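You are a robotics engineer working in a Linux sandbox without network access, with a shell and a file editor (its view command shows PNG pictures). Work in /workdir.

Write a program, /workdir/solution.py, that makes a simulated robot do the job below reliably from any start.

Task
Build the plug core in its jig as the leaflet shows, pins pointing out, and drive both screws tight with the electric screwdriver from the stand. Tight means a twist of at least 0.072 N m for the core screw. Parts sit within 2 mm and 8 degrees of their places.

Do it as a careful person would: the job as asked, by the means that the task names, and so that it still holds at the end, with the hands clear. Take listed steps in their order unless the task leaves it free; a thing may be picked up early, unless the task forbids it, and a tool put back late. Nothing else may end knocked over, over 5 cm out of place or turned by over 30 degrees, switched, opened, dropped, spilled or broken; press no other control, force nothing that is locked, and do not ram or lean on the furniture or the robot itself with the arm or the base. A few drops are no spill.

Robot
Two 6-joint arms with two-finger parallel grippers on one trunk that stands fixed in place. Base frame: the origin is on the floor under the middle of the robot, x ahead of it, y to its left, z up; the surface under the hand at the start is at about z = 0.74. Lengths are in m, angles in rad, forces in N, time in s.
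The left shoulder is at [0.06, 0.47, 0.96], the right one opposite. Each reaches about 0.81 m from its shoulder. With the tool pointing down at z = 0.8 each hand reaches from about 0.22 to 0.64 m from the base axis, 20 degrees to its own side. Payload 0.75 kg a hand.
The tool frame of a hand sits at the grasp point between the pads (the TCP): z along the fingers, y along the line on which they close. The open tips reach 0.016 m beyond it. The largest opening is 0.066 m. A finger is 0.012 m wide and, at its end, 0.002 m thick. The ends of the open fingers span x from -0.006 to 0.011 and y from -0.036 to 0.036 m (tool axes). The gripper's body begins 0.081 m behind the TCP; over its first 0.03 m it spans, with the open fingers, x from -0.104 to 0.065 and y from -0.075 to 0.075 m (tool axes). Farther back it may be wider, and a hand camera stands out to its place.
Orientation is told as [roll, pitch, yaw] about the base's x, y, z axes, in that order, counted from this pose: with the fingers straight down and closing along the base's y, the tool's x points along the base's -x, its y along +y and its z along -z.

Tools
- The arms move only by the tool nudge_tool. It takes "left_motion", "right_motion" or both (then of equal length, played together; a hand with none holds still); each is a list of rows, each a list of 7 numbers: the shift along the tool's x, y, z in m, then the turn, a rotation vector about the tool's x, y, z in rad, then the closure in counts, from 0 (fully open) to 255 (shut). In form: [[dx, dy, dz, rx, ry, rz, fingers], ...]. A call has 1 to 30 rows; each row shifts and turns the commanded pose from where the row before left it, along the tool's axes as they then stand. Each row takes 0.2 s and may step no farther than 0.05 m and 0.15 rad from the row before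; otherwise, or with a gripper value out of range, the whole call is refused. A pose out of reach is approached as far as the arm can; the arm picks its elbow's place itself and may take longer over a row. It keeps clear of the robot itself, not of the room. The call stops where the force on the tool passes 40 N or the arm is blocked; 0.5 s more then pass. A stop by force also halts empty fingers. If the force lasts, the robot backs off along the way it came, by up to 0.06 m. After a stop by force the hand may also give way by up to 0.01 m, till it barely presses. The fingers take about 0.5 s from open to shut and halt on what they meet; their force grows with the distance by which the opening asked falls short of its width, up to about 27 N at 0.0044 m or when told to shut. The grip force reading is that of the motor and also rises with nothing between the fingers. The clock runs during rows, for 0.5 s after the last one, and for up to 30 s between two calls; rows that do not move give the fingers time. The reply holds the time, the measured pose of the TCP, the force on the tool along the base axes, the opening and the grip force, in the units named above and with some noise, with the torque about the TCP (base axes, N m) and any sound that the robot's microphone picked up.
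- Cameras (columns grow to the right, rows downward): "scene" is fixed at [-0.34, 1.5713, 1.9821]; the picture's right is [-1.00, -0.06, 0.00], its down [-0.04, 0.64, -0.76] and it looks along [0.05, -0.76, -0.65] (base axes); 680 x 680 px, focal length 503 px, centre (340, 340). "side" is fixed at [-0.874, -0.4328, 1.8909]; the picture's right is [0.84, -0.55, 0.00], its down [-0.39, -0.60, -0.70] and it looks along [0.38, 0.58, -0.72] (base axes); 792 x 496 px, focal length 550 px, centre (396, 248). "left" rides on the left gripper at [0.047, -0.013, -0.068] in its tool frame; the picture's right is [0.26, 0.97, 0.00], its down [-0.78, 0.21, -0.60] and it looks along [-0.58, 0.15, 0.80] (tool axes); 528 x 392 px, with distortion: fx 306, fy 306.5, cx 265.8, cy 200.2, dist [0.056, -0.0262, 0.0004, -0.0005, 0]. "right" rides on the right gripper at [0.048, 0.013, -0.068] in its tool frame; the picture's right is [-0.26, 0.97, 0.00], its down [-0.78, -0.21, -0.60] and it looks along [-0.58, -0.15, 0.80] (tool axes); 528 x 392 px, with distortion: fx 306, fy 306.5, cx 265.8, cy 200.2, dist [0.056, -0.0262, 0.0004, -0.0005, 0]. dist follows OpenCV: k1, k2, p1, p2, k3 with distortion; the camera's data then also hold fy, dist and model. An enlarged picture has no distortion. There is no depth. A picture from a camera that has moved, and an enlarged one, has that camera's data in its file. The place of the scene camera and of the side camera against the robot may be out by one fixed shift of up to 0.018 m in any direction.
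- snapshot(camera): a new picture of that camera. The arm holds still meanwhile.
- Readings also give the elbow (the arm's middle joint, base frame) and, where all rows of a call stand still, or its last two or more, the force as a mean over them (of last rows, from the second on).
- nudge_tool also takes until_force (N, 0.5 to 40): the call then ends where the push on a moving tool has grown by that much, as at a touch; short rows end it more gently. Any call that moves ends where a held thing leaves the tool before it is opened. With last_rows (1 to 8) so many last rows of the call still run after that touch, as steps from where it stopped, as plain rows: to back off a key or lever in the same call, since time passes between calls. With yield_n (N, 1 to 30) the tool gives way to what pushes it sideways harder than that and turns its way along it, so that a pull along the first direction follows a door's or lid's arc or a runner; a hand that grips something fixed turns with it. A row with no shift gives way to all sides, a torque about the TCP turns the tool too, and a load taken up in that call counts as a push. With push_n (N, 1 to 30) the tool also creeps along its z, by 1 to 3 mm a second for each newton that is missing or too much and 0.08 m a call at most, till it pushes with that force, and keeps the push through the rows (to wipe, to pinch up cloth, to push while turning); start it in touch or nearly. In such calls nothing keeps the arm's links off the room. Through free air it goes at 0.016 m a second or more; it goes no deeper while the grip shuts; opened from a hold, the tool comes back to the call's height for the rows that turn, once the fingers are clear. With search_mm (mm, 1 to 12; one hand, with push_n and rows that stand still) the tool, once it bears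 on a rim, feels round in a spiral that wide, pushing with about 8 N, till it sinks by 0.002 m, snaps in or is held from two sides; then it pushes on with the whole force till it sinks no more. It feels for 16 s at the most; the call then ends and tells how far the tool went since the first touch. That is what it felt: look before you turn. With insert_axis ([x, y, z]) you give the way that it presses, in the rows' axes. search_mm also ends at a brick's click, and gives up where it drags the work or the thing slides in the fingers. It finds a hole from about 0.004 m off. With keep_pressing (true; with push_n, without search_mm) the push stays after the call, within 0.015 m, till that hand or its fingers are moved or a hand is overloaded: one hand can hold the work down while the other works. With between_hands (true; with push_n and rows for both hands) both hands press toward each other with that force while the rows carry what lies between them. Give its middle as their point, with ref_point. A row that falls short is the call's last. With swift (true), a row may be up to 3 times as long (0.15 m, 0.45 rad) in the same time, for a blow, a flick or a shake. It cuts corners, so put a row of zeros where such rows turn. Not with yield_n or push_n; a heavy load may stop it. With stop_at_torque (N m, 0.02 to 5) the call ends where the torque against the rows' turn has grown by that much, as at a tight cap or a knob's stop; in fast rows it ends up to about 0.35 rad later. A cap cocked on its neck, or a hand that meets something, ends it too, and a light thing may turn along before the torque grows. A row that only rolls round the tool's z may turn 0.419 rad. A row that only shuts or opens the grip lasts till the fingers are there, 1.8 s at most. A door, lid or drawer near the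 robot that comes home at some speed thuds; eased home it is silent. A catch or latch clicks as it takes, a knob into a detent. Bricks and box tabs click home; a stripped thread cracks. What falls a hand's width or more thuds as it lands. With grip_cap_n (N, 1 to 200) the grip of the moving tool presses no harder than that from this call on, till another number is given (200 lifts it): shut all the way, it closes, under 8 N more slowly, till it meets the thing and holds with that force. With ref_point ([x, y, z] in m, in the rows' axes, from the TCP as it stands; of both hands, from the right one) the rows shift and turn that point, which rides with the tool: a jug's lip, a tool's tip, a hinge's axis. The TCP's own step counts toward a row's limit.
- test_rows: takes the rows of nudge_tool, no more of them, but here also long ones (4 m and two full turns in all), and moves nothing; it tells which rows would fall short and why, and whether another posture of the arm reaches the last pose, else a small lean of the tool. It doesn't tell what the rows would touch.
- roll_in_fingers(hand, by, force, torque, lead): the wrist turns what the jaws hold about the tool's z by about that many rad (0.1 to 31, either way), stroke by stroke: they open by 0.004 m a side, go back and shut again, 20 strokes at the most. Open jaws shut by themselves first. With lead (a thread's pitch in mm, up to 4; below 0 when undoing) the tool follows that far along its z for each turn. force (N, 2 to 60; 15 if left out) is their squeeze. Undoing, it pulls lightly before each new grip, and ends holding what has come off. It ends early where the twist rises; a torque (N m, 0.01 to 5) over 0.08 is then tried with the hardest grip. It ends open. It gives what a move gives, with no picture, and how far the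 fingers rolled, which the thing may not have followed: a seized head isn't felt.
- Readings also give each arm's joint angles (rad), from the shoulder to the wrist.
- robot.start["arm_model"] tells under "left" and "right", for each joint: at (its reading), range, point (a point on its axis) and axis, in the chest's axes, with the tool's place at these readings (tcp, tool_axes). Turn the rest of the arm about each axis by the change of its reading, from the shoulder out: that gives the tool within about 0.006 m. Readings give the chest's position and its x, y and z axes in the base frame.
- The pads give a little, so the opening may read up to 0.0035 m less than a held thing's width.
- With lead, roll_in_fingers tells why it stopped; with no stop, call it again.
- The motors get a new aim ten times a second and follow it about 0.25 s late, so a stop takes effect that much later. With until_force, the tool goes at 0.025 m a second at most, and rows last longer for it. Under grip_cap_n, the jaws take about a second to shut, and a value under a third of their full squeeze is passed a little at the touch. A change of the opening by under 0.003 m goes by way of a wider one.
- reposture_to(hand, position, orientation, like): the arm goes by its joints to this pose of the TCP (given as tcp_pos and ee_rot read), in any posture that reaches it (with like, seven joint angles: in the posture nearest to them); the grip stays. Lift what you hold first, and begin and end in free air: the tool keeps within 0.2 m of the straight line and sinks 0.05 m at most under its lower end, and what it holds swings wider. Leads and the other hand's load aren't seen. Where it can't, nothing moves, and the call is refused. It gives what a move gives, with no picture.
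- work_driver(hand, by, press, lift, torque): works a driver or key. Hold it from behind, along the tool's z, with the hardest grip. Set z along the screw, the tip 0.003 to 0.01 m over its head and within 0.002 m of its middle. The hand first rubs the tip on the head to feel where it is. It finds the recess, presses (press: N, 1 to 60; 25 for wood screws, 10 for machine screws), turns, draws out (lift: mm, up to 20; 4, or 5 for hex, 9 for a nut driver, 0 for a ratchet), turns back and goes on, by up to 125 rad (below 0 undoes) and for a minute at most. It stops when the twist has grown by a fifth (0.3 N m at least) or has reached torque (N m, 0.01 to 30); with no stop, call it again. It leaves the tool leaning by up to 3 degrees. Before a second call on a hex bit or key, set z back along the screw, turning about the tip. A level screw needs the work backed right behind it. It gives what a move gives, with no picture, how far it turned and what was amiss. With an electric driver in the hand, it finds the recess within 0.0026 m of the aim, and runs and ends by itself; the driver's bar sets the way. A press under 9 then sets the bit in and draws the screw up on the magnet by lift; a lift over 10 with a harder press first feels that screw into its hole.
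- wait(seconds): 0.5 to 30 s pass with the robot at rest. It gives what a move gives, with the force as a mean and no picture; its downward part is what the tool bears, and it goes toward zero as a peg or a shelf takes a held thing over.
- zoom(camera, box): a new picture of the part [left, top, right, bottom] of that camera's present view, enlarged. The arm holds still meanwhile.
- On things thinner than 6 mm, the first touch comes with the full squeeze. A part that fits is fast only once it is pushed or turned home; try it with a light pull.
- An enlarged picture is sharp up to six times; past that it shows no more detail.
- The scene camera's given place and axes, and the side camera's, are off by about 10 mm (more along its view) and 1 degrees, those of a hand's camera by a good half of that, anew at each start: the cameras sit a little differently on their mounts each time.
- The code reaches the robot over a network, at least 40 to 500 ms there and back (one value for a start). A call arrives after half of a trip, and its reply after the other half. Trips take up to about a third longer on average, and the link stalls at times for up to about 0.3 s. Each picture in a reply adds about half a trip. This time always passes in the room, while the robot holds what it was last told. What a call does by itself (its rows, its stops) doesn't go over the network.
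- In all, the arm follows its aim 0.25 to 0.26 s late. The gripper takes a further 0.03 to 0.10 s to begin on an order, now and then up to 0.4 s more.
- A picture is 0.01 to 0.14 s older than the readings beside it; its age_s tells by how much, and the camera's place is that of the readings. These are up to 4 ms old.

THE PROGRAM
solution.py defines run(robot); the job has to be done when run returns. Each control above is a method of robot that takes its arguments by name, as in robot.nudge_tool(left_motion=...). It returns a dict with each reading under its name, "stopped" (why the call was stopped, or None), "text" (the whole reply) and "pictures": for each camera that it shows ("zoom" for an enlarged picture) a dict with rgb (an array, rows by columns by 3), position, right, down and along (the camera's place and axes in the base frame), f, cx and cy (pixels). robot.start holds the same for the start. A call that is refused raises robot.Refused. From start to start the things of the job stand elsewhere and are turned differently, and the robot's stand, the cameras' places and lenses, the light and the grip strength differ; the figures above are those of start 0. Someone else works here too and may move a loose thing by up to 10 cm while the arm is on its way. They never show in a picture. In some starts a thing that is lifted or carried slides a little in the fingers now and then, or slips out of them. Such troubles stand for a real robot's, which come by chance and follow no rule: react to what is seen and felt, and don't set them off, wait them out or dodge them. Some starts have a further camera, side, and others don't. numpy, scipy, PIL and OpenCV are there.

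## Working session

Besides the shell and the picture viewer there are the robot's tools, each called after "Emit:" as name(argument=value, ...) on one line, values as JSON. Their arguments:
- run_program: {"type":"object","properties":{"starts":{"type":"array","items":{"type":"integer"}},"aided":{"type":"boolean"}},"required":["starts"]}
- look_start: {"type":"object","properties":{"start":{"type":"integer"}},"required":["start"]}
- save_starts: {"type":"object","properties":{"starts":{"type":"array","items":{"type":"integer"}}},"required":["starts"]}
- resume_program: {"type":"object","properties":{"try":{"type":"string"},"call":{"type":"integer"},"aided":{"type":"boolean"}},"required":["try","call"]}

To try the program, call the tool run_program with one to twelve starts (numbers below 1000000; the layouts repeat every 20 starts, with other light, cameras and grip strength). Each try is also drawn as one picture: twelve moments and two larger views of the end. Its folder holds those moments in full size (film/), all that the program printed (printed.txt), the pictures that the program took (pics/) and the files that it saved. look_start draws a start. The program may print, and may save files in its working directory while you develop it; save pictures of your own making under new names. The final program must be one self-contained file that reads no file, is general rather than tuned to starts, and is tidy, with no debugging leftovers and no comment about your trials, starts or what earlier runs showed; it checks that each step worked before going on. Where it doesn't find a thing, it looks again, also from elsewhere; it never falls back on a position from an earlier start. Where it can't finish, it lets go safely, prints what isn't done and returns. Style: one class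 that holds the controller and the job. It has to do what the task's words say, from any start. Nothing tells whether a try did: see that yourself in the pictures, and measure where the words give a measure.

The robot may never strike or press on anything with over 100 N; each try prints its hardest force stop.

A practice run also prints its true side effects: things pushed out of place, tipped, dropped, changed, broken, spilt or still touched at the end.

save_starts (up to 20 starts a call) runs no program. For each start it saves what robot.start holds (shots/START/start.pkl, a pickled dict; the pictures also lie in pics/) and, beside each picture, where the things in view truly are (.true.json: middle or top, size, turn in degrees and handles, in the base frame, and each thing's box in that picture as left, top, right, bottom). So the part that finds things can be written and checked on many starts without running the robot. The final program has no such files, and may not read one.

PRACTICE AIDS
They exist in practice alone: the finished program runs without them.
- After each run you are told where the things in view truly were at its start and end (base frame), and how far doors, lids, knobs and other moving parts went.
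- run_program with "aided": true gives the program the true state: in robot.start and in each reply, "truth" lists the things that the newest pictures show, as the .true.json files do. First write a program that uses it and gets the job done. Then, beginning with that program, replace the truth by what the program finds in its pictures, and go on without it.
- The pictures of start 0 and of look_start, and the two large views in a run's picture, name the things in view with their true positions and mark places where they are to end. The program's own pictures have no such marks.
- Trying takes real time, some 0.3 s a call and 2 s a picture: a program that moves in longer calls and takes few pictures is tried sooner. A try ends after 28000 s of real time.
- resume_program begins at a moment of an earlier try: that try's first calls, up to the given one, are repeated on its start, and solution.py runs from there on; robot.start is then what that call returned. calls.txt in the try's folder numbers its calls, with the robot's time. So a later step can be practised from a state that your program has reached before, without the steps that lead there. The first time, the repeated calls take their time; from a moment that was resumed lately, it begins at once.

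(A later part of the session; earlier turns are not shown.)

```bash
cd /workdir; ls; wc -l src/*.py; cat mk; cat src/f_handle.py
```

```text
dev
lg
mk
pics
runs
shots
solution.py
src
src_032
src_036
start0
v
   183 src/a_geom.py
   126 src/b_shapes.py
   392 src/c_vision.py
   244 src/d_arm.py
   629 src/e_job.py
   472 src/f_handle.py
   213 src/g_drive.py
     2 src/z_run.py
  2261 total
#!/bin/bash
cd /workdir; if [ -n "$1" ]; then cat src/[a-y]_*.py dev/harness.py dev/$1.py > solution.py; else cat src/*.py > solution.py; fi; python -c "import solution"

    def middle_of(self, name):
        return apply(self.pose_of(name), SHAPES[kind_of(name)]["points"].mean(0))

    def doubt_of(self, name):
        base = self.base[name]
        if base in HANDS:
            return MEASURED if name in POCKETS else HELD_DRIVER if name == "driver" else HELD
        if self.socket[name] is None:
            return LOOSE if base else CLOSE
        if base == "holder":
            return TOTTERING if name in SCREWS else POCKETED
        return THREADED if name in SCREWS else SEATED

    def doubts_about(self, hand, name):
        """How far the thing may be off, with all that it stands in or bears, and what the hand holds."""
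        bottoms = (self.stack_under(name)[0], hand)
        stacks = sorted((self.stack_under(other) for other in self.base), key=len)
        return {stack[-1]: self.doubt_of(stack[-1]) for stack in stacks if stack[0] in bottoms}

    def look_at(self, hand, name, radius=0.035):
        return self.study(hand, self.picture(hand, self.middle_of(name), radius), self.doubts_about(hand, name))

    def sees_hold(self, name, picture):
        """Finds anew how a thing sits in the fingers."""
        hand = self.base[name]
        bodies, groups = self.scene(hand, {name: PINCHED if name in POCKETS else 2 * self.doubt_of(name)})
        if name in POCKETS:
            body, seen = fit_small_hold(picture, bodies, groups, name, 0.1 if name in SCREWS else 0.22)
        else:
            body = fit_large_hold(picture, bodies, groups, name)
            seen = body["match"] > (0.85 if name == "driver" else 0.6)
        if seen:
            self.local[name] = self.mount[hand] @ body["pose"]
        return seen

    def measure_hold(self, name, near):
        """Carries a part to near that pose, but with bare table behind it, and sees how it sits in the fingers."""
        hand, middle = self.base[name], apply(near, SHAPES[kind_of(name)]["points"].mean(0))
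        camera = near @ inverse(self.local[name]) @ self.mount[hand]
        shifts = lattice(range(-160, 161, 20), range(-160, 161, 20), (10, 40)) * MM
        sight = middle + np.outer(np.arange(0, 0.2, 0.005), unit(middle - camera[:3, 3])) + shifts[:, None]
        heights = height_under(self.obstacles()[-1], sight)
        clutter = np.sum((heights > TABLE + MM) & (sight[..., 2] > TABLE - 0.015) & (sight[..., 2] < heights + 0.02), 1)
        poses = [shifted(near, shift) for shift in shifts]
        choice = self.easiest(name, poses, 3 * clutter + 20 * length(shifts), 0)
        self.travel(hand, (near if choice is None else poses[choice]) @ inverse(self.local[name]))
        return self.sees_hold(name, self.picture(hand, self.middle_of(name), 0.012 + size_of(name) / 2))

    def sees_held(self, name, beside, centre, radius):
        """Measures in one picture a held thing and what is beside it; small parts are taken as last measured."""
        hand = self.base[name]
        for width in (radius, radius + 0.03):
            picture, hold = self.picture(hand, centre, width), self.local[name]
            seen = self.study(hand, picture, self.doubts_about(hand, beside))
            if name not in POCKETS and seen.get(name, 0) < (0.93 if name == "driver" else 0.65):
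                self.local[name] = hold
                if not self.sees_hold(name, picture):
                    continue
                seen = self.study(hand, picture, {**self.doubts_about(hand, beside), name: MEASURED})
            if seen and (name == "cover" or seen.get(beside, 0) > (0.68 if name == "driver" else 0)):
                return True
        return False

    def views_of(self, point, distance, pitches=(-15, 0, -30, -45), apart=0.45):
        """Hands and poses from which a camera sees the point, the easiest first, each from another side."""
        maps, views = self.obstacles(), []
        for hand in self.mount:
            bearing = np.arctan2(*(point - SHOULDERS[hand])[1::-1])
            spot = apply(self.mount[hand], unit(np.array([0, -0.2, 1])) * distance)
            angles = lattice(np.arange(-150, 151, 30), pitches, [0])[:, :2]
            poses = np.array([hand_pose(point, bearing + side * DEG, pitch * DEG) @ frame(None, TIP - spot)
                              for side, pitch in angles])
            sight = np.linspace(self.mount[hand][:3, 3], spot, 20)
            costs = strain(self.joints_for(hand, poses)) + np.sum(((angles - (0, pitches[0])) / (120, 40)) ** 2, 1)
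            costs += 3 * (headroom(maps[1], poses, sight) < -0.025) + self.variety(len(costs))
            costs[self.clearance(hand, poses, OPEN, maps[1:]) < 0.012] = np.inf
            views += [(cost, hand, pose) for cost, pose in zip(costs, poses) if np.isfinite(cost)]
        chosen = []
        for _, hand, pose in sorted(views, key=lambda view: view[0]):
            if all(length((pose @ self.mount[hand] - other @ self.mount[by])[:3, 3]) > apart * distance
                   for by, other in chosen):
                chosen.append((hand, pose))
        return chosen

    def find(self, name):
        """Looks for a thing all over the bench, beginning where it was last seen."""
        if name in self.base:
            return
        for other in ("shell", "cover"):
            if name in ("shell", "cover", "tray") and self.base.get(other, True) is None:
                self.forget(other)
        near = self.last_seen.setdefault(name, self.middle_of("holder") if name in POCKETS else np.r_[0.4, 0, TABLE])
        spots = lattice((0.26, 0.41, 0.56, 0.68), np.arange(-0.375, 0.4, 0.15), [TABLE])
        spots = sorted(spots[self.on_bench(spots, -0.03)], key=lambda spot: length(spot - near))
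        tiles = apply(self.pose_of("jig"), lattice(range(-54, 55, 36), (-32, 0, 32), [20]) * MM) if self.done else []
        rounds = [(np.r_[near[:2], TABLE], 3, [])] + [(spot, 1, []) for spot in spots]
        rounds.insert(4, (np.mean(tiles, 0) if self.done else near, 3, tiles))
        for point, count, also in rounds:
            for hand, pose in (self.views_of(point, 0.22) or self.views_of(point, 0.36, (0, 15, -15)))[:count]:
                self.travel(hand, pose)
                wide, masks = self.scan(hand)
                if name in POCKETS:
                    self.search(hand, name, [*(patch[1] for patch in self.patches(hand, wide, masks, name)), *also])
                if name in self.base:
                    return
        self.setbacks += 3
        raise InterruptedError(f"the {name} is nowhere to be seen")

    def search(self, hand, name, points):
        """Looks closely at places where a small part may lie, and follows up the most promising."""
        leads = [self.close_look(hand, name, point, 18 * MM) for point in points]
        leads = [lead for lead in leads if lead[1] and lead[1][0]["bodies"][0]["match"] > 0.7]
        for lead in sorted(leads, key=lambda lead: -worth(lead[1][0]))[:2]:
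            if self.identify(name, *lead):
                break

    def look_into_holder(self):
        """Notes which of the small parts are in the holder's pockets."""
        self.find("holder")
        for hand, pose in self.views_of(self.middle_of("holder"), 0.19)[:3]:
            wanted = [name for name in POCKETS if name not in (*self.base, *self.last_seen)]
            if not wanted:
                break
            self.travel(hand, pose)
            picture = self.picture(hand, self.middle_of("holder"), 0.08)
            if not self.study(hand, picture, {"holder": FAR}):
                self.forget("holder")
                raise InterruptedError("the holder is not where it was")
            for name in wanted:
                self.note_seated(name, "holder", at(*POCKETS[name], SLOT_FLOOR))
            seen = self.study(hand, picture, self.doubts_about(hand, "holder"))
            for name in set(wanted) - set(seen):
                del self.base[name]

    def locate(self, name):
        """Makes sure that the places of a part and of all that stands round it are known."""
        for other in (*FIXTURES, *self.large_parts):
            self.find(other)
        if name in POCKETS and name not in (*self.base, *self.last_seen):
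            self.look_into_holder()
        self.find(name)

    # ------------------------------------------------------------ planning

    def variety(self, count):
        """Costs drawn by chance, so that what has gone wrong is tried in another way."""
        return max(self.setbacks - 1, 0) * self.chance.random(count)

    def goals_of(self, name):
        """The poses to which a thing must be brought: far enough into its seat to be let go, or onto the core."""
        if name == "driver":
            return [frame(about_z(angle * DEG), self.over_seat("core", 33)[:3, 3]) for angle in range(0, 360, 10)]
        base, seat = SEATS[name]
        seat = raised(self.pose_of(base) @ seat, (SEAT_DEPTHS[kind_of(name)] - GUIDED) * MM)
        return [seat @ symmetry for symmetry in symmetries(kind_of(name))]

    def over_stand(self, level):
        """The driver's poses with its bit at a level (mm) over the stand's hole, turned each way."""
        return [self.pose_of("stand") @ frame(about_z(angle * DEG), (STAND_TOP + level) * MM * UP)
                for angle in DRIVER_TURNS]

    def reach_costs(self, hand, tools, widths, maps, slack=0.0):
        """The cost of each pose of the tool round a thing of that width; tight room for the fingers costs extra."""
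        costs = np.where(tools[:, 2, 2] < np.where(tools[:, 2, 3] > TABLE + 0.08, 0.2, -0.5), 0.0, np.inf)
        for height in (0, HOVER):
            rows = np.isfinite(costs)
            if rows.any():
                costs[rows] += strain(self.joints_for(hand, frame(None, height * UP) @ tools[rows]), 10 * slack)
        for width in np.unique(widths):
            for gap, heights, penalty in ((1, maps, np.inf), (5, maps, np.inf), (5, maps[:2] + maps[3:], 2),
                                          (10, maps, 1.3), (16, maps, 0.7)):
                rows = (widths == width) & np.isfinite(costs)
                if rows.any():
                    spare = self.clearance(hand, tools[rows], width + gap, heights)
                    costs[rows] += np.where(spare > -slack, 0, penalty)
        return costs

    def grip_costs(self, name, pose, maps, skew=0):
        """The cost of every grip of every hand on the thing at that pose."""
        table = GRIPS[kind_of(name)]
        tools = pose @ table["pose"] @ skewed(skew)
        return np.concatenate([table["cost"] / 2 + self.reach_costs(hand, tools, table["width"], maps)
                               for hand in self.mount])

    def free_spots(self, name):
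        """Points on the table with the most room round them, near where both arms reach."""
        room = cv2.distanceTransform(np.uint8(self.obstacles(name)[0] < TABLE + MM), cv2.DIST_L2, 3) * MM
        spots = lattice(np.arange(0.24, 0.6, 0.01), np.arange(-0.36, 0.36, 0.01), [TABLE])
        spots = spots[self.on_bench(spots, 0.04 + size_of(name) / 2)]
        wanted = size_of(name) / 2 + 0.04
        scores = np.minimum(height_under(room, spots), wanted) - 0.1 * length(spots[:, :2] - (0.36, 0))
        chosen = []
        for _ in range(4):
            chosen.append(spots[scores.argmax()])
            scores[length(spots - chosen[-1]) < 0.07] = -np.inf
        return chosen

    def stopovers(self, name, rests):
        """Poses on the table in those attitudes; what it costs to go on from each of them, and with each grip."""
        maps = self.obstacles(name)
        stops = [frame(about_z(yaw * DEG), spot) @ rest
                 for rest, spot, yaw in itertools.product(rests, self.free_spots(name), range(0, 360, 30))]
        stops = [stop @ twin for stop in stops for twin in symmetries(kind_of(name))[::6 if name in SCREWS else 1]]
        there = np.array([self.grip_costs(name, stop, maps) for stop in stops])
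        with_grip = np.min([self.grip_costs(name, goal, maps) for goal in self.goals_of(name)], 0)
        for _ in range(3):
            from_stop = np.min(there + with_grip, 1)
            with_grip = np.minimum(with_grip, DETOUR + np.min(there + from_stop[:, None], 0))
        return stops, from_stop, with_grip

    def plan_grip(self, name):
        """Hand, grip, width and skew by which a thing gets to its goal, if need be by way of the table."""
        def joints(pose):
            return np.vstack([self.joints_for(hand, pose @ table["pose"]) for hand in self.mount])

        maps, table, pose = self.obstacles(name), GRIPS[kind_of(name)], self.pose_of(name)
        placing = np.min([self.grip_costs(name, goal, maps) + wrist_turn(name, joints(pose), joints(goal))
                          for goal in self.goals_of(name)], 0)
        if name == "driver":
            placing = np.minimum(placing, 30) * self.driver_is_away() + np.min(
                [self.grip_costs(name, goal, maps) for goal in self.over_stand(0)] + abs(DRIVER_TURNS)[:, None] / 5, 0)
        for leeway, skew in ((1, 0), (3.5, 0), (3.5, 12), (3.5, -12)):
            taking = self.grip_costs(name, raised(pose, leeway * MM), maps, skew)
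            costs = taking + placing
            if costs.min() > DETOUR + 4 and np.isfinite(taking.min()) and name != "driver":
                costs = taking + self.stopovers(name, resting_poses(kind_of(name)))[2]
            if np.isfinite(costs.min()):
                hand, grip = divmod(np.argmin(costs + self.variety(len(costs))), len(table["cost"]))
                return list(self.mount)[hand], table["pose"][grip], table["width"][grip], skew
        self.forget(name)
        raise InterruptedError(f"no hand can get at the {name}")

    def easiest(self, name, goals, costs=0.0, slack=3 * MM):
        """The number of the pose to which the held thing is brought most easily; None if it gets to none."""
        hand = self.base[name]
        tools = np.array(goals) @ inverse(self.local[name])
        costs = (costs + self.reach_costs(hand, tools, np.full(len(tools), self.opening(hand)), self.obstacles(), slack)
                 + wrist_turn(name, self.joints[hand], self.joints_for(hand, tools)))
        return costs.argmin() if np.isfinite(costs.min()) else None

    # ------------------------------------------------------------ handling the parts

    def open_round(self, hand, name, pose, width, gaps):
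        """Opens the fingers round a part by the widest of the gaps for which there is room at that pose."""
        maps = self.obstacles(name)
        roomy = [gap for gap in gaps if self.clearance(hand, pose[None], width + gap + 1, maps)[0] > -2.5 * MM]
        self.set_fingers(hand, width + max(roomy, default=gaps[0]))

    def pinch(self, hand, name, grip, width):
        """Shuts the fingers on a thing, which their pads centre and set square."""
        self.set_fingers(hand, 0)
        if self.opening(hand) > width + 1.5:
            self.set_fingers(hand, self.opening(hand) + 4)
            self.approach(hand, raised(self.tool(hand), 3 * MM), tolerance=1 * MM, tries=3)
            self.set_fingers(hand, 0)
        if not -min(3.5, width / 2) < self.opening(hand) - width < 1.5:
            self.set_fingers(hand, max(self.opening(hand), width) + 6)
            if self.setbacks and name in SEATS:
                self.forget(name)
            raise InterruptedError(f"the fingers missed the {name}")
        off = step_between(self.pose_of(name) @ grip, self.tool(hand)) * (1, 0, 1, 0, 1, 0)
        self.note_carried(name, hand, self.tool(hand) @ inverse(moved(grip, off)))

    def rise(self, hand, gently, height):
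        tool = self.tool(hand)
        self.approach(hand, raised(tool, gently), tolerance=2 * MM, stride=4 * MM, tries=1)
        self.approach(hand, raised(tool, height), tolerance=4 * MM, stride=HOVER, tries=1)

    def draw_out(self, hand, point=TIP):
        """Lifts the hand with a shake and no sideways load, for what it holds would else drag the work along."""
        self.relax(hand)
        tool = self.tool(hand)
        self.stir(hand, [raised(tool, height * MM) for height in range(11)], [0.8 * MM] * 10 + [0], point)
        self.steer(hand, [self.joints_for(hand, raised(tool, 30 * MM))], False)

    def confirm(self, hand, name, radius):
        """Looks at a thing that is to be taken, and forgets its place if it is not there."""
        for width in (radius, 2 * radius):
            seen = self.look_at(hand, name, width)
            if name in seen:
                return
        self.forget(next(other for other in self.stack_under(name) if other not in (*seen, *BOLTED, *self.done)))
        raise InterruptedError(f"the {name} is not where it was")

    def pick(self, name, hand, grip, width, skew):
        def goal(height):
            return raised(self.pose_of(name) @ grip @ skewed(skew), height)

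        self.open_round(hand, name, goal(12 * MM), width, (5, 10, 15, 24))
        self.travel(hand, goal(HOVER))
        for radius, height, tolerance in ((0.06, 16 * MM, 1.5 * MM), (0.035, 11 * MM, 0.8 * MM)):
            self.confirm(hand, name, radius)
            if np.isinf(self.reach_costs(hand, goal(3 * MM)[None], width, self.obstacles(name), 5 * MM)):
                raise InterruptedError(f"there is no room for that grip on the {name}")
            self.approach(hand, goal(height), tolerance=tolerance, stride=12 * MM, tries=4)
        self.open_round(hand, name, goal(0), width, (5, 7, 10, 13))
        overlap = (apply(self.pose_of(name), SHAPES[kind_of(name)]["points"])[:, 2].max()
                   - apply(goal(0), TIP_CORNERS)[:, 2].min())
        self.lower(hand, goal(-4 * MM if overlap < 5 * MM else -0.5 * MM))
        self.relax(hand)
        self.pinch(hand, name, grip, width)
        self.rise(hand, 9 * MM, HOVER)

    def let_go(self, name, hand):
        """Opens the fingers without letting the arm spring down or aside."""
        self.relax(hand)
        self.open_round(hand, name, self.tool(hand), self.opening(hand), (5, 7, 10))

    def put_down(self, name, hand):
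        """Sets the held part on the table so that it can be taken better, or else just as it hangs."""
        def goal(height):
            return raised(stops[choice], height) @ inverse(self.local[name])

        self.measure_hold(name, self.pose_of(name))
        rests = [*resting_poses(kind_of(name)), laid_down(kind_of(name), FINGERS_DOWN @ self.local[name][:3, :3])]
        stops, costs, _ = self.stopovers(name, rests)
        costs = np.minimum(costs, 60)
        costs[-len(stops) // len(rests):] = 80
        for look in (True, False):
            choice = self.easiest(name, stops, costs, 2 * MM if look else 5 * MM)
            choice = self.easiest(name, stops, costs, 20 * MM) if choice is None else choice
            if choice is None:
                raise RuntimeError(f"the {name} cannot be set down")
            self.travel(hand, goal(HOVER))
            if look:
                self.scan(hand)
        self.approach(hand, goal(6 * MM), tolerance=1.5 * MM, stride=12 * MM, tries=3)
        self.lower(hand, goal(-5 * MM))
        self.let_go(name, hand)
        self.forget(name)
        self.rise(hand, 12 * MM, HOVER + 15 * MM)
        self.set_fingers(hand, OPEN)

    def stir(self, hand, poses, radii, point=TIP):
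        """Leads the tool through poses while the wrist circles a point of it by the given radii."""
        angles = 1.15 * np.arange(len(poses))
        sideways = np.linalg.pinv(arm_jacobian(hand, self.joints[hand], point)[[0, 1, 5], 3:], 0.05)[:, :2]
        circles = np.c_[np.cos(angles), np.sin(angles)] * np.array(radii)[:, None] @ sideways.T
        self.steer(hand, self.joints_for(hand, np.array(poses)), False, np.pad(circles, ((0, 0), (3, 0))))

    def over_seat(self, name, level, slide=(0, 0), dip=(0, 0)):
        """The part's pose at a level (mm) over its seat, slid aside (mm) and dipped toward one corner."""
        base, seat = SEATS[name]
        tilt = np.array(ENTRY_TILTS[kind_of(name)]) * (-dip[1], dip[0]) * DEG
        return moved(self.pose_of(base) @ seat, np.r_[np.r_[slide, level] * MM, tilt, 0])

    def off_seat(self, name):
        return apply(inverse(self.over_seat(name, 0)), self.pose_of(name)[:3, 3]) / MM

    def feel_in(self, name, hand, dip):
        """Sets the held part on the rim of its seat with one corner dipping in, and slides it till it sinks.

        It comes down along the camera's line of sight, on which its place is least well known.
        """
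        def goal(*place):
            return self.over_seat(name, *place) @ inverse(self.local[name])

        def on_sight(distance):
            return goal(rim + distance * sight[2], distance * sight[:2] - 0.9 * corner, dip)

        depth, corner, point = SEAT_DEPTHS[kind_of(name)], np.sign(dip), self.local[name][:3, 3]
        sight = unit(apply(inverse(self.over_seat(name, depth)), self.camera(hand)[:3, 3]))
        rim, push, circles = depth + 0.3, np.zeros(2), [0.8 * MM] * 6 + [0]
        self.approach(hand, raised(on_sight(2), 2.5 * MM), point, 0.6 * MM, 4)
        for distance in (2, 0, -2):
            self.lower(hand, raised(on_sight(distance), -0.5 * MM), point)
        self.lower(hand, goal(depth - 5, self.off_seat(name)[:2], dip), point)
        rim = self.off_seat(name)[2]
        for slide in (0, 0.7, 1.4, 2, 2):
            off, force = self.off_seat(name), self.force(hand)
            if off[2] < max(rim - 2.5, depth - 4, 1.5) or length(force[:2]) > 6.5:
                break
            push += 0.4 * (slide * corner - off[:2]) * (length(force[:2]) < 4)
            self.load[hand] = np.clip(self.load[hand] - 0.4 * (TOUCH - force[2]), -3, 0)
            self.stir(hand, [goal(off[2] - 2, slide * corner + push, dip)] * 7, circles, point)
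        self.load[hand], off = 0, self.off_seat(name)
        self.stir(hand, [goal(off[2] - 1.5, off[:2], dip * share) for share in np.linspace(1, 0, 7)], circles, point)
        levels = np.arange(depth - GUIDED + 1)
        room = self.clearance(hand, np.array([goal(level) for level in levels]), self.opening(hand), self.obstacles())
        self.lower(hand, goal(min(levels[room > 0], default=levels[-1]) - 2, self.off_seat(name)[:2]), point)

    def insert(self, name, hand, symmetry):
        """Tries to put the held part into its seat, that way round, and lets go if it sinks."""
        def sees_it(radius):
            return self.sees_held(name, base, self.over_seat(name, depth + 8)[:3, 3], radius + size_of(name) / 3)

        base, depth = SEATS[name][0], SEAT_DEPTHS[kind_of(name)]
        self.local[name] = self.local[name] @ inverse(symmetry)
        dips = lattice((1, -1, 0.3, -0.3), (1, -1, 0.3, -0.3), [0])[:, :2]
        costs = 10 * (2 - abs(dips).sum(1))
        for _ in range(4):
            if name in POCKETS and not self.measure_hold(name, self.over_seat(name, HOVER / MM)):
                break
            choice = self.easiest(name, [self.over_seat(name, depth - GUIDED, dip=dip) for dip in dips], costs)
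            if choice is None:
                break
            costs[choice] += 9
            self.travel(hand, self.over_seat(name, HOVER / MM) @ inverse(self.local[name]))
            if not sees_it(0.05) and name not in POCKETS:
                break
            above = self.over_seat(name, depth + 10, dip=dips[choice])
            self.approach(hand, above @ inverse(self.local[name]), self.local[name][:3, 3], 1.5 * MM, 3, 15 * MM)
            if not sees_it(0.03):
                break
            self.feel_in(name, hand, dips[choice])
            if self.off_seat(name)[2] < depth - (3 if name in POCKETS else 1.5):
                self.let_go(name, hand)
                self.note_seated(name, *SEATS[name])
                self.rise(hand, 9 * MM, 25 * MM)
                self.set_fingers(hand, OPEN)
                return True
            self.draw_out(hand)
        return False

    def sits_right(self, hand, name):
        picture = self.picture(hand, self.middle_of(name), 0.045)
        self.local[name] = self.socket[name]
        seen = self.study(hand, picture, {**self.doubts_about(hand, name), name: UNPROVEN})
        off = step_between(self.socket[name], self.local[name])
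        self.local[name] = self.socket[name]
        askew = length(off[3:5 if name in SCREWS else 6]) > (9 if name in POCKETS else 5) * DEG
        return seen.get(name, 0) > 0.7 and length(off[:3]) < 1.8 * MM and not askew

    def is_seen_seated(self, name):
        """Whether a part sits as noted, seen aslant from where a hand is or else from several sides."""
        middle = self.middle_of(name)
        for hand in sorted(set(self.mount) - self.parked):
            sight = middle - self.camera(hand)[:3, 3]
            in_view = length(sight) < 0.18 and unit(sight) @ self.camera(hand)[:3, 2] > 0.8
            if in_view and unit(sight)[2] > -np.cos(18 * DEG) and self.sits_right(hand, name):
                return True
        for hand, pose in self.views_of(middle, 0.14, (10, 0, 25))[:5 if name in self.done else 3]:
            self.travel(hand, pose)
            if self.sits_right(hand, name):
                return True
        return False

    def is_home(self, name):
        """Looks whether a part sits home, and keeps the list of those that do."""
        self.note_seated(name, *SEATS[name])
        if self.is_seen_seated(name):
            self.done.add(name)
        else:
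            self.done.discard(name)
            self.forget(name)
        return name in self.done

    def fit(self, name):
        """Brings a part from wherever it is into its seat."""
        place = self.middle_of(name) if name in self.base else self.last_seen.get(name, UP)
        at_seat = name in self.done or length((place - self.over_seat(name, 0)[:3, 3])[:2]) < 10 * MM
        if at_seat and self.base.get(name) not in HANDS and self.is_home(name):
            return
        for _ in range(4):
            if self.base.get(name) not in HANDS:
                self.locate(name)
                self.pick(name, *self.plan_grip(name))
            hand, choice = self.base[name], self.easiest(name, self.goals_of(name))
            if choice is None or not self.insert(name, hand, symmetries(kind_of(name))[choice]):
                self.put_down(name, hand)
            elif self.is_home(name):
                return
            if choice is not None and name in STEPS:
                self.mend(name)
        raise InterruptedError(f"the {name} does not go home")

    def mend(self, name):
        """Sees to it that the parts before this one, as far as they show, still sit home."""
        for earlier in STEPS[STEPS.index("cover") if name in SCREWS else 0:STEPS.index(name)]:
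            self.persist(self.fit, earlier)
```

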